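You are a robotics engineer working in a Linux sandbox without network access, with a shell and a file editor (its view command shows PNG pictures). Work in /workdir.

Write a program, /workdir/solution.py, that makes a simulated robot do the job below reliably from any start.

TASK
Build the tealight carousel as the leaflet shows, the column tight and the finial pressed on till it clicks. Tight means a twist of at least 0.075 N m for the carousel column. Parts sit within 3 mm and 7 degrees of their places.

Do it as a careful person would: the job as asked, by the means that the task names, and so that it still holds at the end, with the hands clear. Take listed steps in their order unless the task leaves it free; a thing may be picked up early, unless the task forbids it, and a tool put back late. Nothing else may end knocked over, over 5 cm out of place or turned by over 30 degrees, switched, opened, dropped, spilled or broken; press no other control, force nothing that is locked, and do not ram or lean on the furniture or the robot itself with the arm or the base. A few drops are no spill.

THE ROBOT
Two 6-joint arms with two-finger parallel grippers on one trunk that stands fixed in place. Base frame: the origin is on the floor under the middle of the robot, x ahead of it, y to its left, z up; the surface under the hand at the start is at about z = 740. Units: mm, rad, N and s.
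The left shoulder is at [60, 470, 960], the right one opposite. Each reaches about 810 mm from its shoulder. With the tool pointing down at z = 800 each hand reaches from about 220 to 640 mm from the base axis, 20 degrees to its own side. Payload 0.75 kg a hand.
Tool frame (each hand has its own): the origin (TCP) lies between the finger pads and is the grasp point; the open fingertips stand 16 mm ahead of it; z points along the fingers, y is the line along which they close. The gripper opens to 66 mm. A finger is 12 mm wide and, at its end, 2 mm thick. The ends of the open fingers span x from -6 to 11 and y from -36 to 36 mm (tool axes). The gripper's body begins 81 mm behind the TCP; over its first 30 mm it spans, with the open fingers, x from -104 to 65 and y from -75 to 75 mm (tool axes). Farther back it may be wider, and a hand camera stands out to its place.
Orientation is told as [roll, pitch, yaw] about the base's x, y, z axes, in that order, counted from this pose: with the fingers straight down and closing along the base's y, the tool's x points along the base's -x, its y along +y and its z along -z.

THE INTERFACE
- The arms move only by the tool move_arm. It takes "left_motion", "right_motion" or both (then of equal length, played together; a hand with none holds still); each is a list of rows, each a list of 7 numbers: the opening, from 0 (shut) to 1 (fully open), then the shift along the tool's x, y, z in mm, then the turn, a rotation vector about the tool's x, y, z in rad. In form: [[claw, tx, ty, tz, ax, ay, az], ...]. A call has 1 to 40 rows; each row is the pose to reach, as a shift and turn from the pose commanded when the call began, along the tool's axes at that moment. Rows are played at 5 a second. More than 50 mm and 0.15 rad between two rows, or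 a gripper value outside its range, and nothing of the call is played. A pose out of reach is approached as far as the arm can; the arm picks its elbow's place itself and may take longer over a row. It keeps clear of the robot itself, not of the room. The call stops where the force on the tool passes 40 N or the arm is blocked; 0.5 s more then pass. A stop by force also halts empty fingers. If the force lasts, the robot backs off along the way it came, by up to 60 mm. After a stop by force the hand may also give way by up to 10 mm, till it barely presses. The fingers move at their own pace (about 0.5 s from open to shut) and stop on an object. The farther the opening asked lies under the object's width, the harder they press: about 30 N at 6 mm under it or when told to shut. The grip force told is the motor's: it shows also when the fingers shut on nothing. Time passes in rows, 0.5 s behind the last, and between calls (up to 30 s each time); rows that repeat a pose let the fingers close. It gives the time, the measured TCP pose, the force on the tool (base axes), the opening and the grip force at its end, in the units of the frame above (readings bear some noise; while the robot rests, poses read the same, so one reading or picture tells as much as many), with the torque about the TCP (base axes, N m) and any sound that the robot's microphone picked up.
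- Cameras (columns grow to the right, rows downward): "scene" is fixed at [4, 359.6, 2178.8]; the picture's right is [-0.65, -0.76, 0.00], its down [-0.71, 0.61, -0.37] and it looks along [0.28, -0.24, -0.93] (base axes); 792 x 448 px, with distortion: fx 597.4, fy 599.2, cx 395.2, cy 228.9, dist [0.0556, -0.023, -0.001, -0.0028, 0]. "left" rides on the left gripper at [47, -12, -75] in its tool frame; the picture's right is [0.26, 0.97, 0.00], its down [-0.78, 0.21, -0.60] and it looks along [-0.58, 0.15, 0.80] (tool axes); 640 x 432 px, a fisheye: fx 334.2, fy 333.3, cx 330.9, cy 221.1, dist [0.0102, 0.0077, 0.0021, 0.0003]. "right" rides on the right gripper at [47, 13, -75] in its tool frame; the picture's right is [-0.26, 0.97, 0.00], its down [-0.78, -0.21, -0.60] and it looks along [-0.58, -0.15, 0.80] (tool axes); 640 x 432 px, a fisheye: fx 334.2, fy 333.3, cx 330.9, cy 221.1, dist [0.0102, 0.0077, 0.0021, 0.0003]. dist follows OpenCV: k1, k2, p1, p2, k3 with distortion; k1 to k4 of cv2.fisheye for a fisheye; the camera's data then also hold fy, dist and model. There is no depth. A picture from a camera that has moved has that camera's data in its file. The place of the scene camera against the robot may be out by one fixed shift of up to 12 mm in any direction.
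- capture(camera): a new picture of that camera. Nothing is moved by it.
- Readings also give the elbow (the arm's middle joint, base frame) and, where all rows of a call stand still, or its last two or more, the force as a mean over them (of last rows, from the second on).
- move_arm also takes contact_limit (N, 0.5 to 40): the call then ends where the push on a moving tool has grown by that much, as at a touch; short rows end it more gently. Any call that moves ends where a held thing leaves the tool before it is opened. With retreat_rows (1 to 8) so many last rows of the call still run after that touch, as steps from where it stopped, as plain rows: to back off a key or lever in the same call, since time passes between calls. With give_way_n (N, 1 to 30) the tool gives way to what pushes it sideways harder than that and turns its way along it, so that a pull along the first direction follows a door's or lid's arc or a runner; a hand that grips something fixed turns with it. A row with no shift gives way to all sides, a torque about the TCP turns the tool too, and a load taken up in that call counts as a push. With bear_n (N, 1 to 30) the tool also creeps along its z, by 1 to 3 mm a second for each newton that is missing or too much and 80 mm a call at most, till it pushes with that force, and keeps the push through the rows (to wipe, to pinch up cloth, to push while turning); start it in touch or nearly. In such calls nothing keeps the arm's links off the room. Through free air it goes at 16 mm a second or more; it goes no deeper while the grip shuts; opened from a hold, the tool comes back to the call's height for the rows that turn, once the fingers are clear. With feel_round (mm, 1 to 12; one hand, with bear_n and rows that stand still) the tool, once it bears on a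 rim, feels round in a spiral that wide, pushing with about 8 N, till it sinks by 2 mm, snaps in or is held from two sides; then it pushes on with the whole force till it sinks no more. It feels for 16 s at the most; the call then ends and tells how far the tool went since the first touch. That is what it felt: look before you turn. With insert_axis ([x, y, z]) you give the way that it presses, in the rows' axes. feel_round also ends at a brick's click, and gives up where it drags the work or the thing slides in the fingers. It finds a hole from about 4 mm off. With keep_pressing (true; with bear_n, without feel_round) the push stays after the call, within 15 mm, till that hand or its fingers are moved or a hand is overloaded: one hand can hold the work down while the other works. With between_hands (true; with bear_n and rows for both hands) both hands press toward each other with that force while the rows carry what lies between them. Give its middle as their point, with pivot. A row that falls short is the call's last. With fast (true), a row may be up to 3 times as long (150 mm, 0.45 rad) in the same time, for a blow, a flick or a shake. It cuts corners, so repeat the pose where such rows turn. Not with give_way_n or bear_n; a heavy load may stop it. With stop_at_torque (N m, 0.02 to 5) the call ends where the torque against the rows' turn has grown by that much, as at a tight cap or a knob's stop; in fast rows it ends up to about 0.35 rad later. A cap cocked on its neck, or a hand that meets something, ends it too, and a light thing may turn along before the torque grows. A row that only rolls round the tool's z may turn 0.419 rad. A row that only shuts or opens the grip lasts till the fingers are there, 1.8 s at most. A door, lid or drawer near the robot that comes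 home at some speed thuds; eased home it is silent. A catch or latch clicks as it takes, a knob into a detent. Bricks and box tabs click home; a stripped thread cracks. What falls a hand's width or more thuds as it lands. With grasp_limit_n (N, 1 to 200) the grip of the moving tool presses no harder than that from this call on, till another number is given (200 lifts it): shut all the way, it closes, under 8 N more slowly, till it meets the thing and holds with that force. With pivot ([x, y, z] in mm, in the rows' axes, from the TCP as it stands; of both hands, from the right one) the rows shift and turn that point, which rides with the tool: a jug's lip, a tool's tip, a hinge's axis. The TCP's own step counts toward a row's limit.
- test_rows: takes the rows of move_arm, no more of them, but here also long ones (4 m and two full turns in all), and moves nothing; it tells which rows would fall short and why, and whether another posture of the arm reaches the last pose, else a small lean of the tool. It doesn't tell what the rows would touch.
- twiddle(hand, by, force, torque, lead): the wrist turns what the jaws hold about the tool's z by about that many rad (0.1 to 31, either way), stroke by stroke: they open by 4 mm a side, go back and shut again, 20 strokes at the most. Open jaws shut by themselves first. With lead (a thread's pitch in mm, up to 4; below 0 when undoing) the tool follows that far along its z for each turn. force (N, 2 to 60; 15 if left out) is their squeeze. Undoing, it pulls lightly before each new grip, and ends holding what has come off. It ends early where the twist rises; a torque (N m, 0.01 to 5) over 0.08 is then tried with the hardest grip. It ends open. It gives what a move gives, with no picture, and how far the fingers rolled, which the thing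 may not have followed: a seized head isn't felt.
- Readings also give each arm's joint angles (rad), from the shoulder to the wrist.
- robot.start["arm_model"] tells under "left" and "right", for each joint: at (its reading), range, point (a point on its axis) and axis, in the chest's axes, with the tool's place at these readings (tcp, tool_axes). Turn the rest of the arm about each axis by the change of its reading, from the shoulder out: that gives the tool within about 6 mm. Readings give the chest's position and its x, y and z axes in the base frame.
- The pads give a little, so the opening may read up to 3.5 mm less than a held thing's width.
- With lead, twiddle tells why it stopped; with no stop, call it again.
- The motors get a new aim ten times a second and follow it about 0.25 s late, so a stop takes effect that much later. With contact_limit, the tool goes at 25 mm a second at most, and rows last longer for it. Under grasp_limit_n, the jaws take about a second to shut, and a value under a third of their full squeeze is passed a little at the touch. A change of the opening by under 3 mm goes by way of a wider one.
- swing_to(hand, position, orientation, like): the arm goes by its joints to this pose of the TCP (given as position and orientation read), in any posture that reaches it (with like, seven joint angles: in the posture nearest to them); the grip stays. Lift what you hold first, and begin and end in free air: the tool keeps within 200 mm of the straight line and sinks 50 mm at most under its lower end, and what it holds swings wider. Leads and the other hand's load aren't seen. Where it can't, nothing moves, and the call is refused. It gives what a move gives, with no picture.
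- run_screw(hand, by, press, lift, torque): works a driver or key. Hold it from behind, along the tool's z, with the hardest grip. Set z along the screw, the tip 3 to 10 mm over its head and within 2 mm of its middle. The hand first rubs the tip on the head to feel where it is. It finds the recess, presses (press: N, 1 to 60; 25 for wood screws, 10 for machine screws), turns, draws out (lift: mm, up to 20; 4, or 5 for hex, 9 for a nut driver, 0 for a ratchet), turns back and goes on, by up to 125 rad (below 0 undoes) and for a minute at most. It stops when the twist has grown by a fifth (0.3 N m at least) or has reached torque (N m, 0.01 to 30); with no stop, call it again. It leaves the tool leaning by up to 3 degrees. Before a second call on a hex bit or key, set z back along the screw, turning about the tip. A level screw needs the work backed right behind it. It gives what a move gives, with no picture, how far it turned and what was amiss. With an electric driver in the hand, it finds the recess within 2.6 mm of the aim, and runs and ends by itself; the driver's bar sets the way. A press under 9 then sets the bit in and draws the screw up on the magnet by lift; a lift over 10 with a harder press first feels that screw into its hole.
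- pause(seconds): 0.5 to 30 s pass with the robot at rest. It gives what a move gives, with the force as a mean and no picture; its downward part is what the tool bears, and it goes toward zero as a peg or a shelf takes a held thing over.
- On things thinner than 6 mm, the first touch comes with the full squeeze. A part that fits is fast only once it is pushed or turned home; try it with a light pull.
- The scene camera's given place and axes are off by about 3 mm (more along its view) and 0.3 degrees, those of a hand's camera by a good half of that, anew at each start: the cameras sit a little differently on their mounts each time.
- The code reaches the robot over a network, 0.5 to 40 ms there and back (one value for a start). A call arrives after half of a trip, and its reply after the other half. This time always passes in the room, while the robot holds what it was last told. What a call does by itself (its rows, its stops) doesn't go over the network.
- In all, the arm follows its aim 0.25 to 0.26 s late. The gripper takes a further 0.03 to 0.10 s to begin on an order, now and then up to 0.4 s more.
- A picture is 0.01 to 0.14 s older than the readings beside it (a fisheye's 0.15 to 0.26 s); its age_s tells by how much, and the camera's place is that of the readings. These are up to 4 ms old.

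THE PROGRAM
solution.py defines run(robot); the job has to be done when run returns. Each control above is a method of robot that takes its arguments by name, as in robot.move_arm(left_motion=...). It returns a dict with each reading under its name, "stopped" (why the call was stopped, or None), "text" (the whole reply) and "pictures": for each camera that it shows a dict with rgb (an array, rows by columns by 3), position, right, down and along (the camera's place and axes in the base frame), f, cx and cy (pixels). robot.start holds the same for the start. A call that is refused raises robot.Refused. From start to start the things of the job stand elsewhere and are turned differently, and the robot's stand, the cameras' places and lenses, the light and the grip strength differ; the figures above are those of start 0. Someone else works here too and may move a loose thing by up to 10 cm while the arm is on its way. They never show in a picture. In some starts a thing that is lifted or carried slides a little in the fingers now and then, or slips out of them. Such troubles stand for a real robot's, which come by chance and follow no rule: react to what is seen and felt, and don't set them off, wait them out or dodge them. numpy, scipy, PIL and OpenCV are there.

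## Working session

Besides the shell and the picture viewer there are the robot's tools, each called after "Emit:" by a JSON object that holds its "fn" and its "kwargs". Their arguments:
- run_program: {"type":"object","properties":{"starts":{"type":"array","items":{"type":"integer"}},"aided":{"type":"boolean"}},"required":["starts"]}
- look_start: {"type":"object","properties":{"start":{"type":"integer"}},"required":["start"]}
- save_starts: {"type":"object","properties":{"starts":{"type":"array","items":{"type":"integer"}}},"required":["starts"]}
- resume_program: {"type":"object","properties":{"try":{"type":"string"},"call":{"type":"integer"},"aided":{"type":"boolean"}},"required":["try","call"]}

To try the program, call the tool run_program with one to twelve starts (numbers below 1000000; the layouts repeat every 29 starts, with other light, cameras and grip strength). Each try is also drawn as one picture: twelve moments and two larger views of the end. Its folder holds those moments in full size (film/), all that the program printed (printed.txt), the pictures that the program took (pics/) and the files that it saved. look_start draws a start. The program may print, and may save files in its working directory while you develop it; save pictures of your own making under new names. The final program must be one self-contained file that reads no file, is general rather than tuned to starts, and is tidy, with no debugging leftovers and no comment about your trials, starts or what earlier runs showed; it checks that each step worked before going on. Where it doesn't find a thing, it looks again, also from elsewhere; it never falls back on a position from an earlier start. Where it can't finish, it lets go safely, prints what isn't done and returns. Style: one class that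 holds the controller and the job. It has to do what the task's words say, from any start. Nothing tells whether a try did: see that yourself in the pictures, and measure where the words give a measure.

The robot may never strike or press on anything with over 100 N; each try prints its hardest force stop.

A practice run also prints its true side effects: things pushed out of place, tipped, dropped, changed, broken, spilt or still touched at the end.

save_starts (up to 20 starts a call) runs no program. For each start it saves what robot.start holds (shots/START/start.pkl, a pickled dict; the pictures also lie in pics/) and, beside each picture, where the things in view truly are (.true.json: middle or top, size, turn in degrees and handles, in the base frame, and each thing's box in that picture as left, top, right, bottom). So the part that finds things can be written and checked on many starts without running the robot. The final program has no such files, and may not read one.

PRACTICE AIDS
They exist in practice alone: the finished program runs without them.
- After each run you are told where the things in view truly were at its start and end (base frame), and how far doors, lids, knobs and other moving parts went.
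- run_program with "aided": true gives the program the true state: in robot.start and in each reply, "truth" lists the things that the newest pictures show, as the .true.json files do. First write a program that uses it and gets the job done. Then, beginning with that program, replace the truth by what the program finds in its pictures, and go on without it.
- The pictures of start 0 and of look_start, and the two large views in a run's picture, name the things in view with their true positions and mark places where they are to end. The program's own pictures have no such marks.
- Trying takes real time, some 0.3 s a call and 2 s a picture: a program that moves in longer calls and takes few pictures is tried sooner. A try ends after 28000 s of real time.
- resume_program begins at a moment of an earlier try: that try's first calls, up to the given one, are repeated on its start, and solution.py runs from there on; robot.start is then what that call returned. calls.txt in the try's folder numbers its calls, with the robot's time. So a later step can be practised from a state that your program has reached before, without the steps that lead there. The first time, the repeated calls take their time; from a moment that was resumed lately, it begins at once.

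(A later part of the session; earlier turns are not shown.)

```bash
cd /workdir && cat src/b3x_colour.py src/b4_reach.py src/cf_find.py
```

```text
MAT_COLOUR = np.array([70, 112, 111], np.float32)


def log_colours(smooth, gain):
    """The logarithms of red and blue against green, and green. An overexposed channel
    counts as much as the brightest one."""
    balanced = smooth * gain
    brightest = np.maximum.reduce(cv2.split(balanced))[..., None]
    red, green, blue = cv2.split(np.log(np.where(smooth > 249, brightest, balanced) + 4))
    return red - green, blue - green, np.exp(green)


def label_colours(view, mat, gain):
    """Names each pixel's colour, after balancing by mat and table. Gives that balance; the
    given one serves where too little of the mat shows."""
    smooth = cv2.GaussianBlur(view.rgb.astype(np.float32), (0, 0), .6)
    teal = mat_pixels(view.rgb)[::3, ::3]
    few = smooth[::3, ::3]
    if teal.sum() > 600:
        gain = MAT_COLOUR / np.median(few[teal], axis=0)
        red, blue, green = log_colours(few, gain)
        table = (np.hypot(red, blue) < .07) & (green > 160) & (few[..., 1:].max(2) < 248)
        if table.sum() > 500:
            gain = gain * np.exp(-np.array([np.median(red[table]), 0, np.median(blue[table])], np.float32))
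    red, blue, green = log_colours(smooth, gain)
    pixels = np.mgrid[:smooth.shape[0]:4, :smooth.shape[1]:4].T[..., ::-1] + 1.5
    outside = (np.abs(on_level(view, pixels, MAT_Z)[..., :2] - mat) - MAT_HALF).max(-1).T
    over_mat = cv2.resize(outside, smooth.shape[1::-1]) < -1.5
    glare = np.where(smooth[..., 0] > 249, .5, 1)
    view.labels = np.select(
        [green * np.exp(np.maximum(red, 0)) < 45, (red > .45) & (blue > -.3),
         (blue < -.55 * glare - .6 * red) & (green > 135), blue < -.5 - .8 * red, (red < -.27) & (blue > -.12),
         (red > .04) & (blue < -.12), green < 85, (red > .07 * glare) & (blue > .015), (red < -.1) & (blue < -.08),
         (red > -.03) & (blue < -.1), red < -.2, over_mat | (green < .85 * cv2.dilate(green, np.ones((41, 41))))],
        [ANY, RED, YELLOW, BRASS, TEAL, WOOD, ANY, PINK, MINT, WOOD, TEAL, GREY], WHITE).astype(np.uint8)
    return gain


def match_table():
    """How well a colour of a part (row) agrees with the colour of a pixel (column)."""
    table = np.full((10, 10), -.6, np.float32)
    table[:, [TEAL, WHITE]] = -1
    np.fill_diagonal(table, 1)
    for part, pixel, value in ((PINK, WOOD, 0), (WOOD, PINK, 0), (PINK, GREY, -.1), (PINK, WHITE, -.5),
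                               (WOOD, BRASS, .5), (YELLOW, BRASS, .5), (YELLOW, WOOD, 0), (BRASS, YELLOW, .3),
                               (BRASS, WOOD, .1), (GREY, WHITE, 0), (RED, PINK, .3), (RED, WOOD, 0)):
        table[part, pixel] = value
    table[ANY] = table[:, ANY] = 0
    return table


MATCH = match_table()


def labels_at(view, local):
    """The colours that a view has at points given in its camera's axes."""
    pixels = (through_lens(view, local) + .5).astype(np.int32)
    x, y = pixels[..., 0], pixels[..., 1]
    rows, columns = view.labels.shape
    return view.labels[y.clip(0, rows - 1), x.clip(0, columns - 1)] * ((x >= 0) & (x < columns) & (y >= 0) & (y < rows))


def colour_scores(views, shape, poses, count=160):
    """For each of many poses: the area of the shape that has the right colour in the views less
    what has a wrong one, and the area that could be judged, both in square mm."""
    coloured = np.flatnonzero(shape.colours)
    index = coloured[np.unique(np.linspace(0, len(coloured) - 1, count).astype(int))]
    points, normals = shape.skin[index].astype(np.float32), shape.normals[index].astype(np.float32)
    score, judged = np.zeros(len(poses)), np.zeros(len(poses))
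    for view in views:
        local = (inverse(view.pose) @ poses).astype(np.float32)
        turned = local[:, :3, :3].transpose(0, 2, 1)
        toward = -np.einsum('nij,nj->ni', turned, unit(local[:, :3, :3] @ shape.middle + local[:, :3, 3]))
        facing = np.maximum(toward @ normals.T, 0)
        labels = labels_at(view, points @ turned + local[:, None, :3, 3])
        score += (facing * MATCH[shape.colours[index], labels]).sum(1)
        judged += (facing * (labels > 0)).sum(1)
    area = shape.patch * len(coloured) / len(index)
    return score * area, judged * area


def without(views, screens):
    """Copies of views in which the pixels of known shapes have no colour."""
    copies = [Record(**{**vars(view), 'labels': view.labels.copy()}) for view in views]
    for view in copies:
        for shape, pose in screens:
            points = carry(pose, shape.points)
            if ((points[::8] - view.pose[:3, 3]) @ view.pose[:3, 2]).min() > 15:
                pixels = project(view, points).round().astype(np.int32)
                for solid in range(len(shape.planes)):
                    outline = cv2.convexHull(pixels[shape.owner == solid])
                    cv2.fillConvexPoly(view.labels, outline, ANY)
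                    cv2.polylines(view.labels, [outline], True, ANY, 2)
    return copies


def about(pivot, rotations, places):
    """Poses with these rotations that put a part's point pivot at these places."""
    poses = np.tile(np.eye(4), (len(rotations), 1, 1))
    poses[:, :3, :3], poses[:, :3, 3] = rotations, places - rotations @ pivot
    return poses


def climb(merit, shape, pose, spread, rounds=6, axes=np.eye(3)):
    """Shakes a pose by spread (shift and turn along axes), ever less, and keeps to where its
    merit is highest. Gives the pose and that merit."""
    chance = np.random.default_rng(0)
    for _ in range(rounds):
        steps = (chance.normal(size=(100, 2, 3)) * np.reshape(spread, (2, 3)) @ axes.T).reshape(-1, 6)
        steps[0] = 0
        for _ in range(2):
            poses = about(shape.middle, Rotation.from_rotvec(steps[:, 3:]).as_matrix() @ pose[:3, :3],
                          carry(pose, shape.middle) + steps[:, :3])
            merits = merit(poses)
            best = np.argsort(-merits)
            steps = np.array([steps[best[0]], steps[best[:4]].mean(0), steps[best[:10]].mean(0)])
        pose, spread = poses[best[0]], np.multiply(spread, .7)
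    return pose, merits[best[0]]


def orientations(rolls, pitches, yaws):
    return Rotation.from_euler('xyz', [(a, b, c) for a in rolls for b in pitches for c in yaws], True).as_matrix()


# For each kind: the colour that marks it, a point amid that colour, the heights over the ground
# and the breadth at which it is looked for, and the ways in which it stands or lies.
ROUND = np.arange(0, 360, 15)
MARKS = {
    'base': (WOOD, (0, 0, 22), (22,), 45, orientations([0], [0], [0])),
    'tealight': (YELLOW, (0, 0, 15), (15,), 9, orientations([0], [0], [0])),
    'deck': (MINT, (0, 0, 12), (12,), 18, orientations([0], [0], range(0, 60, 10))),
    'hub': (WOOD, (0, 0, 18), (18,), 13, orientations([0], [0], range(0, 60, 10))),
    'tulip': (RED, (0, 0, 28), (28, 8), 4, orientations([0], [0], [0])),
    'column': (GREY, (0, 0, 25), (25, 12), 7, orientations([0], [0], [0])),
    'finial': (BRASS, (0, 0, 14), (14, 8), 4, orientations([0], [0], [0])),
    'vane': (PINK, (62, 0, 7), (5, 14, 24), 8, orientations(ROUND, (-24, -12, 0, 14, 30), range(0, 360, 12))),
}
FALLEN = np.vstack([orientations([180], [0], (0, 30)), orientations([0], [90], ROUND)])
# The turn after which a part looks the same again, and in how many steps that is tried.
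SYMMETRY = {'base': (np.pi / 2, 10), 'deck': (2 * np.pi / 3, 2), 'column': (np.pi / 4, 3)}
# How far a fit may shift and turn a part: one that lies anyhow, and one that stands level.
FREE = np.array([3, 3, 3, .1, .1, .1])
LEVEL = np.array([3, 3, .01, 1e-4, 1e-4, .1])
TRUST = .45


# ------------------------------------------------------------- grasps and room
TIP = np.array([3.9, 0.0, 16.0])
HAND_BODY = {h: make_shape([
    (box((-32, 20), (-79, 79), (-102, -71)), ANY),
    (np.vstack([box((34, 67), (-12.5 * s - 16, -12.5 * s + 16), (-98, -64)),
                box((15,), (-10, 10), (-125, -105))]), ANY),
    (np.vstack([box((-104, -60), (-33, 33), (-83,)), box((-128, -40), (-33, 33), (-110, -147))]), ANY),
    (box((-48, 26), (-40, 40), (-235, -100)), ANY)], spacing=8) for h, s in SIDE.items()}
ARM_RADIUS = 45.0
APPROACH = 45.0
SHOULDER_STEP = np.eye(6)[1]
LEAFLET = np.array([(200 + .5 * z, y, TABLE_Z + z) for y in range(-320, 160, 12) for z in range(0, 265, 12)])


def turns(count):
    return np.array([frame(rot_z(2 * np.pi * k / count)) for k in range(count)])


def hand_parts(hand, tool, width):
    """The shapes of a hand, each with its pose."""
    return ([(FINGERS[side], tool @ shift(y=side * width / 2)) for side in (1, -1)]
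            + [(HAND_BODY[hand], tool)])


def finger_room(points, width):
    """How far points, in the tool's frame, keep from the fingers at this opening."""
    folded = np.c_[points[:, 0], np.abs(points[:, 1]) - width / 2, points[:, 2]]
    return -depth_inside(FINGERS[1], folded).max(initial=-99)


def hand_room(hand, tool, width, points):
    """How far the hand keeps from points of the room; its body has to keep 5 mm more."""
    local = carry(inverse(tool), points)
    local = local[(np.abs(local - [-30, 0, -110]) < [130, 110, 160]).all(1)]
    return min(finger_room(local[local[:, 2] > -80], width),
               -depth_inside(HAND_BODY[hand], local[local[:, 2] < -30]).max(initial=-99) - 5)


def pinches(kind, centre, closing, depth, width, downward=(0, 0, -1), tip=TIP, fitting=0.0, cost=0.0):
    """The grasps that close along one axis of a part, from all round that axis, with the
    fingertips reaching depth past centre. Those within the angle fitting of downward can
    put the part in its place."""
    shape, found = SHAPES[kind], []
    for lean in np.radians(np.arange(-180, 180, 12)):
        y = unit(closing)
        z = turn_by(y * lean) @ unit(downward)
        rotation = np.c_[np.cross(y, z), y, z]
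        pose = frame(rotation, centre + z * depth - rotation @ tip)
        local = carry(inverse(pose), shape.skin)
        if finger_room(local, width) > -.6 and depth_inside(HAND_BODY['left'], local).max() < -8:
            found.append(Record(pose=pose, width=width, lean=lean, fits=abs(lean) < fitting, cost=cost))
    return found


X, Y = np.eye(3)[:2]
BLADE_NORMAL = rot_x(.49) @ UP
# For each kind: its grasps, and the turns about its axis that give further ones.
GRASPS = {
    'base': (pinches('base', (0, 0, 30), Y, 4, 7.6, fitting=1.0), turns(24)),
    'tealight': (pinches('tealight', (0, 0, 12), Y, 4, 37.8, fitting=.9), turns(24)),
    'column': (pinches('column', (0, 0, 72), Y, 14, 14, tip=TIP * [0, 0, 1], fitting=.01)
               + pinches('column', (0, 0, 50), Y, 5, 14, cost=.5), turns(24)),
    'deck': (pinches('deck', (0, 0, 21), Y, 5, 24.8, fitting=.9), turns(24)),
    'tulip': (pinches('tulip', (0, 0, 21), Y, 5, 15, fitting=.9), turns(24)),
    'hub': (pinches('hub', (0, 0, 13), X, 6, 53.9, fitting=.9), turns(6)),
    'finial': (pinches('finial', (0, 0, 18), Y, 3.5, 16.8, fitting=.9), turns(24)),
    'vane': (pinches('vane', (14, 0, 8), Y, 4.5, 6.7, fitting=.7)
             + pinches('vane', (14, 0, 8), -Y, 4.5, 6.7, cost=.5)
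             + [grasp for side in (1, -1) for grasp in (
                 pinches('vane', (24, 0, 6.4), side * UP, 3, 12.8, Y)
                 + pinches('vane', (0, 0, -7), side * X, 3, 6.8, Y, cost=1.5)
                 + pinches('vane', (64, 0, 7), side * BLADE_NORMAL, 0, 1.4, X, cost=2))], turns(1)),
}


def near(points, pose, radius):
    return points[np.linalg.norm(points - pose[:3, 3], axis=1) < radius]


def tightness(room):
    """The cost of passing something with only that much room."""
    return 10 * np.exp(-max(room, -10) / 2.2) + np.exp(-room / 8) + 20 * max(.5 - room, 0)


def postures(hand, poses, zeros):
    """Joint readings for many tool poses at once, given the errors of the joints' zeros, and
    how awkward each posture is; inf out of reach."""
    wrist = poses[:, :3, 3] - poses[:, :3, 2] * HAND_LENGTH - SHOULDER[hand]
    upper, crank = np.linalg.norm(UPPER_ARM), np.arctan2(UPPER_ARM[0], UPPER_ARM[2])
    cosine = ((wrist * wrist).sum(1) - upper ** 2 - FOREARM ** 2) / (2 * upper * FOREARM)
    bend = np.arccos(np.clip(cosine, -1, 1))
    waist = np.arctan2(wrist[:, 1], wrist[:, 0])
    lift = (np.arctan2(np.hypot(wrist[:, 0], wrist[:, 1]), wrist[:, 2]) - crank
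            - np.arctan2(FOREARM * np.sin(bend), upper + FOREARM * np.cos(bend)))
    m = Rotation.from_euler('ZY', np.c_[waist, lift + bend + crank]).inv().as_matrix() @ poses[:, :3, :3]
    q = np.c_[waist, lift, bend + crank, np.arctan2(m[:, 1, 2], m[:, 0, 2]),
              np.arccos(np.clip(m[:, 2, 2], -1, 1)), np.arctan2(m[:, 2, 1], -m[:, 2, 0])] - zeros
    slack = np.minimum(q - EASY_LOW, EASY_HIGH - q)
    awkward = 3 * np.exp(-np.maximum(slack, 0) / .15).sum(1) + .05 * q[:, 5] ** 2 + .15 * q[:, 3] ** 2
    return q, np.where(slack.min(1) > 0, awkward, np.inf)


EASY_LOW = np.array([-1.9, -1.4, .5, -2.4, .3, -2.8])
EASY_HIGH = np.array([1.9, 1.17, 2.8, 2.4, 2.1, 2.8])

    # ------------------------------------------------------------------ finding
    def screens(self, *skipped):
        """The shapes and poses of all known things but the skipped ones."""
        return [(SHAPES[thing.kind], self.pose_of(thing)) for thing in self.things
                if not thing.lost and not any(thing is other for other in skipped)]

    def candidates(self, kind, views, centre=None, radius=None):
        """Places at which the views show the colour of a kind, the likeliest first."""
        colour, _, heights, breadth, _ = MARKS[kind]
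        low, high = self.mat - [210, 560], self.mat + [250, 560]
        if centre is not None:
            low, high = np.maximum(low, centre[:2] - radius - breadth), np.minimum(high, centre[:2] + radius + breadth)
        flat = np.moveaxis(np.mgrid[low[0]:high[0]:4, low[1]:high[1]:4], 0, -1)
        layers, maps = [], []
        for height in heights:
            layers.append(np.dstack([flat, self.ground(flat) + height]))
            labels = np.array([labels_at(view, carry(inverse(view.pose), layers[-1]).astype(np.float32))
                               for view in views])
            maps.append(cv2.GaussianBlur((labels == colour).sum(0) / ((labels > 0).sum(0) + .5), (0, 0), breadth / 4))
        best, level = np.max(maps, 0), np.argmax(maps, 0)
        peaks = np.argwhere((best >= cv2.dilate(best, np.ones((9, 9)))) & (best > .05))
        return [layers[level[i, j]][i, j] for i, j in peaks[np.argsort(-best[tuple(peaks.T)])]]

    def views_of(self, views, place, count=4):
        """The views that show most around a place, the nearest first."""
        around = place + np.vstack([ring(12, 0, 4), ring(45, 0, 8)])
        shown = [np.mean((labels_at(view, carry(inverse(view.pose), around)) > 0) * np.repeat([2, .5], [4, 8]))
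                 / np.linalg.norm(view.pose[:3, 3] - place) for view in views]
        return [views[i] for i in np.argsort(shown)[::-1][:count] if shown[i] > 0]

    def lying_merit(self, views, shape, count=160):
        """A measure of poses: how well their colours fit and how well they rest on the ground."""
        corners = shape.corners[::len(shape.corners) // 40 + 1]

        def merit(poses):
            points = corners @ poses[:, :3, :3].transpose(0, 2, 1) + poses[:, None, :3, 3]
            gap = (points[..., 2] - self.ground(points, -2)).min(1)
            unrest = np.maximum(-gap - 1, 0) + np.clip(gap - 2, 0, 10) / 4
            return colour_scores(views, shape, poses, count)[0] / len(views) - unrest * shape.radius * .6
        return merit

    def upright(self, kind, pose):
        """The pose set level on the ground, if it nearly is so; else None."""
        rim = carry(pose, ring(12 if kind in ('deck', 'hub', 'base') else 2, 0, 8))
        ground = self.ground(rim).max()
        if pose[2, 2] > np.cos(.07 if SHAPES[kind].radius > 25 else .2) and abs(pose[2, 3] - ground) < 4:
            return frame(rot_z(np.arctan2(pose[1, 0], pose[0, 0])), [*pose[:2, 3], ground])
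        return None

    def judge(self, kind, pose, views, screens, spread=FREE, reaches=(6, 4, 3, 2, 2)):
        """Fits a part's edges from a rough pose. Gives the pose and the trust in it, 0 to 1."""
        shape = SHAPES[kind]
        pose, agreement, count = fit_edges(views, shape, pose, spread, reaches, screens)
        score, judged = (value[0] for value in colour_scores(views, shape, pose[None]))
        share = max(score, 0) / (judged + 12 * shape.radius ** .5)
        return Record(kind=kind, pose=pose, score=score / len(views), agreement=agreement, share=share,
                      trust=np.sqrt(agreement * share * count / (count + 8)))

    def identify(self, kind, place, views, screens, fallen):
        """The pose of a part of this kind that best explains the views near a place."""
        shape, (_, pivot, heights, breadth, rotations) = SHAPES[kind], MARKS[kind]
        views = self.views_of(views, place)
        if not views:
            return None
        level = kind != 'vane' and not fallen
        if level:
            place = np.r_[place[:2], self.ground(place) + heights[0]]
        elif kind != 'vane':
            rotations = np.vstack([rotations, FALLEN])
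        poses = about(np.array(pivot, float), rotations, place)
        merits = self.lying_merit(views[:3], shape, 70)(poses)
        merit, found = self.lying_merit(views, shape), []
        for _ in range(1 if level else 7):
            pose = poses[merits.argmax()]
            merits[np.einsum('nij,ij->n', poses[:, :3, :3], pose[:3, :3]) > 2.6] = -np.inf
            reach = max(breadth / 3, 3)
            found.append(climb(merit, shape, pose, [reach, reach, 1.5, .01, .01, .1] if level
                               else [reach, reach, 3, .12, .12, .12]))
        found = [self.judge(kind, self.spun(kind, pose, views, screens), views, screens)
                 for pose, _ in sorted(found, key=lambda option: -option[1])[:4]]
        best = max(found, key=lambda option: option.agreement * merit(option.pose[None])[0])
        level = self.upright(kind, best.pose) if kind != 'vane' else None
        if level is not None:
            best = max(best, self.judge(kind, level, views, screens, LEVEL, (3, 2)),
                       key=lambda option: option.trust + .06 * (option.pose[2, 2] > .99999))
        return best

    def spun(self, kind, pose, views, screens):
        """The pose turned about its axis so that rings, holes and flats lie as in the views."""
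        period, count = SYMMETRY.get(kind, (0, 0))
        if not count:
            return pose
        shape = SHAPES[kind]
        pose = fit_edges(views, shape, pose, LEVEL, (8, 5, 3), screens)[0]
        options = [fit_edges(views[:2], shape, pose @ frame(rot_z(period * k / count)), LEVEL, (5, 2), screens)
                   for k in range(count)]
        return max(options, key=lambda option: option[1])[0]

    def find(self, kind, views, screens, centre=None, radius=None, fallen=False, tries=4):
        """A part of this kind that the views show and that is not one of the screens, or None."""
        views, best = without(views, screens), None
        for place in self.candidates(kind, views, centre, radius)[:tries]:
            found = self.identify(kind, place, views, screens, fallen)
            if found and (best is None or found.trust > best.trust):
                best = found
            if best and best.trust > .68:
                break
        return best if best and best.trust > TRUST else None
```

```bash
cd /workdir && cat src/c_ctrl.py src/d_plan.py
```

```text
class CarouselBuilder:
    """The controller of the two arms, and the job."""

    def __init__(self, robot):
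        self.robot = robot
        self.arms = {h: Record(errors=np.zeros(len(ARM_SPREAD)), covariance=np.diag(ARM_SPREAD ** 2),
                               mount=MOUNT[h], q=None, claw=1.0,
                               sightings=0, load=None, grip=None) for h in HANDS}
        self.take(robot.start)
        for hand, arm in self.arms.items():
            view = make_view(robot.start['pictures'][hand])
            view.width = arm.width
            arm.mount = mount_from_fingers([view], hand)
            arm.errors[21:24] = (arm.mount - MOUNT[hand])[:3, 3]
            self.guess_aim(hand)
        self.scene = make_view(robot.start['pictures']['scene'])
        self.mat = self.find_mat()
        self.things = []

    # ------------------------------------------------------- readings and poses
    def take(self, reply):
        """Notes the readings of a reply."""
        self.reply = reply
        for hand, arm in self.arms.items():
            pose = frame(Rotation.from_euler('xyz', reply[hand + '_orientation']).as_matrix() @ DOWN,
                         reply[hand + '_position'])
            told = np.delete(reply[hand + '_joint angles'], 2) * np.where([1, 0, 0, 1, 0, 1], -SIDE[hand], 1)
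            q = arm_joints(hand, pose, told)
            q = told if q is None else q
            if arm.q is not None:
                kept = np.ones(len(ARM_SPREAD))
                kept[PLAY] = np.exp(-np.abs(q - arm.q) / .1)
                arm.errors = arm.errors * kept
                arm.covariance = arm.covariance * np.outer(kept, kept) + np.diag((1 - kept ** 2) * ARM_SPREAD ** 2)
            arm.q, arm.width = q, reply[hand + '_gripper_width']
            arm.force = np.array(reply[hand + '_contact_force'])
        return reply

    def tool(self, hand, q=None):
        """The tool's true pose, now or at the joint readings q."""
        arm = self.arms[hand]
        return camera_pose(hand, arm.q if q is None else q, arm.errors) @ inverse(arm.mount)

    def joints_for(self, hand, pose, near=None):
        """The joint readings at which the tool truly has this pose, None out of reach."""
        q = arm_joints(hand, pose, near)
        if q is None:
            q = arm_joints(hand, nudged(pose, np.r_[20 * unit(SHOULDER[hand] - pose[:3, 3]), 0, 0, 0]), near)
        for _ in range(3):
            if q is None:
                break
            q = arm_joints(hand, nudged(arm_pose(hand, q), difference(pose, self.tool(hand, q))), q)
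        return q

    def find_mat(self):
        """The middle of the mat, by the scene camera."""
        mask = cv2.morphologyEx(mat_pixels(self.scene.rgb).astype(np.uint8), cv2.MORPH_OPEN, np.ones((5, 5)))
        points = on_level(self.scene, np.argwhere(mask)[:, ::-1], MAT_Z)[:, :2]
        points = points[(np.abs(points - np.median(points, 0)) < 2 * MAT_HALF).all(1)]
        return np.percentile(points, [.3, 99.7], axis=0).mean(0)

    def look(self, hand):
        """A picture with its true pose. What the mat's grid shows also corrects the arm's model."""
        arm = self.arms[hand]
        view = make_view(self.robot.capture(camera=hand)['pictures'][hand])
        view.hand, view.width = hand, arm.width
        view.pose = expected = camera_pose(hand, arm.q, arm.errors)
        new = arm.sightings < 4
        found = pose_from_grid(view, self.mat, new) or pose_from_grid(view, self.mat, True)
        view.on_grid = False
        if found:
            view.pose, covariance = found
            if new:
                view.pose[:2, 3] += cell_from_outline(view, self.mat)
            slopes = np.array([difference(camera_pose(hand, arm.q, arm.errors + step), expected)
                               for step in np.diag(ARM_SPREAD / 10)]).T / (ARM_SPREAD / 10)
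            miss = difference(view.pose, expected)
            spread = slopes @ arm.covariance @ slopes.T + covariance + np.diag([.15] * 3 + [.0007] * 3) ** 2
            view.surprise, view.miss = miss @ np.linalg.solve(spread, miss), miss
            if view.surprise < 400:
                gain = arm.covariance @ slopes.T @ np.linalg.inv(spread)
                arm.errors = arm.errors + gain @ miss
                arm.covariance = arm.covariance - gain @ spread @ gain.T
                arm.sightings += 1
                view.on_grid = True
        if not view.on_grid or np.trace(covariance[:3, :3]) > .3:
            view.pose = camera_pose(hand, arm.q, arm.errors)
        view.tool = view.pose @ inverse(arm.mount)
        view.screens = hand_parts(hand, view.tool, arm.width)[:2]
        view.screens += hand_parts(OTHER[hand], self.tool(OTHER[hand]), self.arms[OTHER[hand]].width)
        return view

    # ------------------------------------------------------------------ moving
    @staticmethod
    def friction(hand, q):
        """How far each joint's aim has to lead for the joint to slide."""
        return STICTION[0] + STICTION[1] * np.abs(weight_torques(hand, q))

    def resting_aim(self, hand, q, push=0.0):
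        """The joint aims that hold the arm at q; push, -1 to 1, takes up each joint's friction."""
        return q + SAG[0] + SAG[1] * weight_torques(hand, q) + push * self.friction(hand, q)

    def guess_aim(self, hand):
        """Stands in for the arm's aim after a call that has changed it by itself."""
        arm = self.arms[hand]
        arm.aim, arm.push, arm.aim_known = self.resting_aim(hand, arm.q), np.zeros(6), False

    def play(self, hand, aims, **options):
        """Sends the arm through joint aims, a row each. Tells whether all were played."""
        arm = self.arms[hand]
        corners, aims = [arm.aim] + list(aims), []
        for a, b in zip(corners, corners[1:]):
            step = difference(arm_pose(hand, b), arm_pose(hand, a))
            count = int(max(np.linalg.norm(step[:3]) / 47, np.linalg.norm(step[3:]) / .14)) + 1
            aims += list(np.linspace(a, b, count + 1)[1:])
        while aims:
            rows, back = [], inverse(arm_pose(hand, arm.aim))
            for aim in aims[:40]:
                step = back @ arm_pose(hand, aim)
                turn = turn_of(step[:3, :3])
                if np.linalg.norm(turn) > 2 and rows:
                    break
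                rows.append([float(v) for v in (arm.claw, *step[:3, 3], *turn)])
            reply = self.take(self.robot.move_arm(**{hand + '_motion': rows}, **options))
            arm.aim, aims = aims[len(rows) - 1], aims[len(rows):]
            if reply['stopped']:
                self.guess_aim(hand)
                return False
        return True

    def swing(self, hand, q):
        """Goes through free air to the joint readings q, after which the arm's aim is known."""
        arm = self.arms[hand]
        aim = self.resting_aim(hand, q)
        pose = arm_pose(hand, aim)
        like = np.insert(q * np.where([1, 0, 0, 1, 0, 1], -SIDE[hand], 1), 2, 0)
        self.take(self.robot.swing_to(
            hand=hand, position=pose[:3, 3].tolist(), like=like.tolist(),
            orientation=Rotation.from_matrix(pose[:3, :3] @ DOWN).as_euler('xyz').tolist()))
        arm.aim, arm.push, arm.aim_known = aim, np.zeros(6), True

    def follow(self, hand, path, pace=35.0, relax=True, **options):
        """Follows a list of joint readings at pace mm a row, making up for sag and friction."""
        arm = self.arms[hand]
        corners, rows = [arm.q] + list(path), []
        for a, b in zip(corners, corners[1:]):
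            poses = [arm_pose(hand, a + (b - a) * t) for t in np.linspace(0, 1, 5)]
            steps = np.array([difference(p, o) for o, p in zip(poses, poses[1:])])
            rows.append(4 * max(np.linalg.norm(steps[:, :3], axis=1).max() / pace, 1e-6,
                                np.linalg.norm(steps[:, 3:], axis=1).max() / min(.105, pace / 200)))
        times = np.r_[0, np.cumsum(rows)]
        samples = np.linspace(0, times[-1], int(np.ceil(times[-1])) + 1)
        track = np.array([np.interp(samples, times, joint) for joint in np.array(corners).T]).T
        pushes = np.clip(np.diff(track, axis=0) * min(len(track) - 1, 4) / .002, -1, 1)
        aims = [self.resting_aim(hand, q, push) for q, push in zip(track[1:], pushes)]
        aims += [aims[-1], self.resting_aim(hand, track[-1])] if relax else []
        arm.push = pushes[-1] * (not relax)
        return self.play(hand, aims, **options)

    def line(self, hand, pose, start=None):
        """Joint readings along the straight way to a true pose, None where it is out of reach."""
        q = self.arms[hand].q if start is None else start
        origin = self.tool(hand, q)
        step = difference(pose, origin)
        count = int(max(np.linalg.norm(step[:3]) / 15, np.linalg.norm(step[3:]) / .15)) + 1
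        path = []
        for i in range(count):
            q = self.joints_for(hand, nudged(origin, step * (i + 1) / count), q)
            if q is None or np.any(q < JOINT_LOW + .03) or np.any(q > JOINT_HIGH - .03):
                return None
            path.append(q)
        return path

    def move(self, hand, pose, pace=20.0, **options):
        path = self.line(hand, pose)
        if path is None:
            raise Trouble('a place is out of reach')
        return self.follow(hand, path, pace, **options)

    def miss(self, hand, pose, point, axis):
        """What the tool's point lacks to be as in pose: along axis, and sideways."""
        lack = carry(pose, point) - carry(self.tool(hand), point)
        return lack @ axis, lack - axis * (lack @ axis)

    def creep(self, hand, pose, point, axis, ahead, gain=.75):
        """A small step: ahead mm along axis, and sideways toward where the tool's point is in
        pose. The wrist, which has the least friction, makes the sideways part."""
        arm, now = self.arms[hand], self.tool(hand)
        _, joints, axes = arm_chain(hand, arm.q)
        moves = np.c_[np.cross(axes, carry(arm_pose(hand, arm.q), point) - joints), axes].T
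        sideways = self.miss(hand, pose, point, axis)[1]
        spin = difference(pose, now)[3:] @ axis
        step = np.linalg.solve(moves, np.r_[ahead * axis, 0, 0, 0])
        by_wrist = moves[:3, 3:] - np.outer(axis, axis @ moves[:3, 3:]) + 200 * np.outer(axis, axis @ moves[3:, 3:])
        step[3:] += gain * np.linalg.solve(by_wrist, sideways + 200 * axis * spin * (abs(spin) > .012))
        push = np.where(np.abs(step) > [.0008, .0005, .0008, .0012, .0012, .004], np.sign(step), arm.push)
        start = arm.aim + .8 * (push - arm.push) * self.friction(hand, arm.q)
        rows = int(abs(ahead) / 4) + 1
        arm.push = push
        return self.play(hand, [start + step * (i + 1) / rows for i in range(rows)])

    def settle(self, hand, pose, point, axis, within=.5, tries=6):
        """Comes along axis, through free air, till the tool's point is as in pose."""
        for _ in range(tries):
            ahead, sideways = self.miss(hand, pose, point, axis)
            if np.linalg.norm(sideways) > 3 or np.linalg.norm(difference(pose, self.tool(hand))[3:]) > .03:
                self.move(hand, nudged(pose, np.r_[-axis * np.clip(ahead, 0, 4), 0, 0, 0]), 8, relax=False)
            elif -1.5 < ahead < .8 and np.linalg.norm(sideways) < within:
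                return True
            else:
                self.creep(hand, pose, point, axis, 0 if -1.5 < ahead < .5 else ahead - .2 - .25 * max(ahead - 3, 0))
        return False

    def relax(self, hand):
        """Lets the arm rest where it is."""
        arm = self.arms[hand]
        arm.push = np.zeros(6)
        self.play(hand, [self.resting_aim(hand, arm.q)])

    def set_claw(self, hand, width, **options):
        arm = self.arms[hand]
        arm.claw = float(np.clip(width / FULL_OPENING, 0, 1))
        self.take(self.robot.move_arm(**{hand + '_motion': [[arm.claw, 0, 0, 0, 0, 0, 0]] * 2}, **options))

    # ------------------------------------------------------------ keeping clear
    def ground(self, points, margin=1.0):
        """The height of the mat or the table under points."""
        return np.where((np.abs(points[..., :2] - self.mat) < MAT_HALF + margin).all(-1), MAT_Z, TABLE_Z)

    def pose_of(self, thing):
        return thing.pose if thing.hand is None else self.tool(thing.hand) @ self.arms[thing.hand].grip

    def obstacles(self, without=()):
        """Points on all that stands on the table."""
        return np.vstack([carry(thing.pose, SHAPES[thing.kind].hull) for thing in self.things
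                          if thing.hand is None and not any(thing is skipped for skipped in without)]
                         + [LEAFLET + [*self.mat, 0]])

    def arm_points(self, hand):
        """Points on a hand, its forearm and what it holds."""
        arm = self.arms[hand]
        joints = arm_chain(hand, arm.q)[1]
        parts = hand_parts(hand, self.tool(hand), arm.width)
        parts += [(SHAPES[arm.load.kind], self.pose_of(arm.load))] if arm.load else []
        forearm = np.linspace(joints[2], joints[4], 20)[:, None] + ARM_RADIUS * np.r_[np.eye(3), -np.eye(3)]
        return np.vstack([carry(pose, shape.hull) for shape, pose in parts] + [forearm.reshape(-1, 3)])

    def room(self, hand, tool, width, points):
        """How far a hand at this pose keeps from points and from the ground."""
        fingers, body = (carry(tool, corners) for corners in (
            np.vstack([(FINGER + [0, width / 2, 0]) * [1, side, 1] for side in (1, -1)]), HAND_BODY[hand].corners))
        return min(hand_room(hand, tool, width, points), 2 * (fingers[:, 2] - self.ground(fingers)).min(),
                   body[:, 2].min() - MAT_Z - 5)

    def way_to(self, hand, goal):
        """Joint readings that lead to goal over what is in the way, as low as is safe."""
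        arm, points = self.arms[hand], np.vstack([self.obstacles(), self.arm_points(OTHER[hand])])
        tree = cKDTree(points)
        width = max(arm.width, arm.claw * FULL_OPENING * (arm.load is None))
        load = carry(arm.grip, SHAPES[arm.load.kind].hull[::6]) if arm.load else np.zeros((0, 3))

        def room_at(q):
            tool, joints = self.tool(hand, q), arm_chain(hand, q)[1]
            carried = carry(tool, load)
            return tool[:3, 3], min(
                self.room(hand, tool, width, points), carried[:, 2].min(initial=1e4) - MAT_Z,
                tree.query(carried, distance_upper_bound=40)[0].min(initial=40),
                tree.query(np.linspace(joints[2], joints[4], 12), distance_upper_bound=90)[0].min() - ARM_RADIUS)

        ends, best = [room_at(arm.q), room_at(goal)], (-np.inf, None)
        lifts = (0, .06, .12, .2, .3, .45)
        for first, last in sorted(((a, b) for a in lifts for b in lifts), key=lambda ab: sum(ab) + max(ab)):
            corners = [arm.q, arm.q - first * SHOULDER_STEP, goal - last * SHOULDER_STEP, goal]
            samples = np.vstack([np.linspace(a, b, int(np.abs((b - a) * [25, 25, 20, 10, 10, 6]).max()) + 2)[1:]
                                 for a, b in zip(corners, corners[1:])])
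            spare = np.inf
            for q in samples[np.argsort(np.arange(len(samples)) % 4, kind='stable')]:
                place, room = room_at(q)
                spare = min(spare, room - min(22, *(free - 2 + .2 * np.linalg.norm(place - end) for end, free in ends)))
                if spare < min(best[0], 0):
                    break
            if spare >= 0:
                return corners[1:]
            best = max(best, (spare, corners[1:]), key=lambda option: option[0])
        if best[0] < -15:
            raise Trouble('the way is blocked')
        return best[1]

    def travel(self, hand, pose):
        """Goes to a true pose over what is in the way."""
        goal = self.joints_for(hand, pose)
        if goal is None:
            raise Trouble('a place is out of reach')
        if not self.follow(hand, self.way_to(hand, goal)):
            raise Trouble('the arm was stopped on its way')

    def park(self, hand):
        pose = frame(DOWN, [280, 450 * SIDE[hand], 980])
        if np.linalg.norm(difference(pose, self.tool(hand))[:3]) > 40:
            self.travel(hand, pose)

    # ---------------------------------------------------------- choosing grasps
    def reach_costs(self, hand, tools, ways):
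        """Joint angles for true tool poses, and how awkward they are there and ways further."""
        arm = self.arms[hand]
        zeros = arm.errors[:6]
        tools = shift(*-arm.errors[16:19]) @ tools
        q, costs = postures(hand, tools, zeros)
        for way in ways:
            moved = tools.copy()
            moved[:, :3, 3] += way
            further, cost = postures(hand, moved, zeros)
            costs = np.where(np.abs(further - q).max(1) < 1, np.maximum(costs, .5 * cost), np.inf)
        return q, costs

    def picks(self, thing, hand):
        """The grasps by which a hand can reach a thing where it lies, each with its cost so far."""
        grasps, spins = GRASPS[thing.kind]
        tools = (thing.pose @ spins[None] @ np.array([g.pose for g in grasps])[:, None]).reshape(-1, 4, 4)
        costs = self.reach_costs(hand, tools, [-APPROACH * tools[:, :3, 2], 30 * UP])[1]
        costs = np.where(tools[:, 2, 2] < -.45, costs + 2 * (1 + tools[:, 2, 2]), np.inf)
        return [Record(hand=hand, grasp=grasps[i // len(spins)], held_at=inverse(thing.pose) @ tools[i],
                       cost=costs[i] + grasps[i // len(spins)].cost) for i in np.flatnonzero(costs < np.inf)]

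    def opening_for(self, hand, tool, width, points):
        """The best opening with which to come at a grasp, and the cost of how tight that is."""
        options = []
        for gap in (7, 4.5, 2.5):
            opening = min(width + 2 * gap, FULL_OPENING)
            room = min(self.room(hand, tool @ shift(z=-back), opening, points) + back / 20 for back in (0, 18, 40))
            room = min(room, self.room(hand, tool, width, points))
            options.append((tightness(room) + tightness(gap) / 2, opening))
            if room > gap:
                break
        return min(options)

    def best_setting(self, hand, grip, width, goals, entry, points):
        """Of the poses goals, the one in which a hand can best set down what it holds by
        grip, coming down from entry mm above; with its cost."""
        tools = goals @ inverse(grip)
        costs = self.reach_costs(hand, tools, [(entry + 15) * UP, -25 * tools[:, :3, 2]])[1]
        costs += 2 * (1 + tools[:, 2, 2])
        best = (np.inf, None)
        for i in np.argsort(costs)[:40]:
            if costs[i] >= best[0]:
                break
            room = min(self.room(hand, tools[i], width + 6, points),
                       self.room(hand, tools[i] @ shift(z=-20), width + 6, points),
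                       self.room(hand, shift(z=entry) @ tools[i], width, points))
            if costs[i] + tightness(room) < best[0]:
                best = (costs[i] + tightness(room), goals[i])
        return best

    def best_pick(self, thing, onward, hands=HANDS):
        """The cheapest grasp of a thing, where onward tells what a hand and grasp cost later."""
        best, options, points = None, [], near(self.obstacles([thing]), thing.pose, 330)
        for hand in hands:
            later = {}
            for pick in self.picks(thing, hand):
                if id(pick.grasp) not in later:
                    later[id(pick.grasp)] = onward(hand, pick.grasp)
                pick.cost += later[id(pick.grasp)]
                options.append(pick)
        for pick in sorted(options, key=lambda option: option.cost):
            if pick.cost >= (best.cost if best else np.inf):
                break
            tight, pick.opening = self.opening_for(pick.hand, thing.pose @ pick.held_at, pick.grasp.width, points)
            pick.cost += tight
            if pick.cost < (best.cost if best else np.inf):
                best = pick
        return best
```

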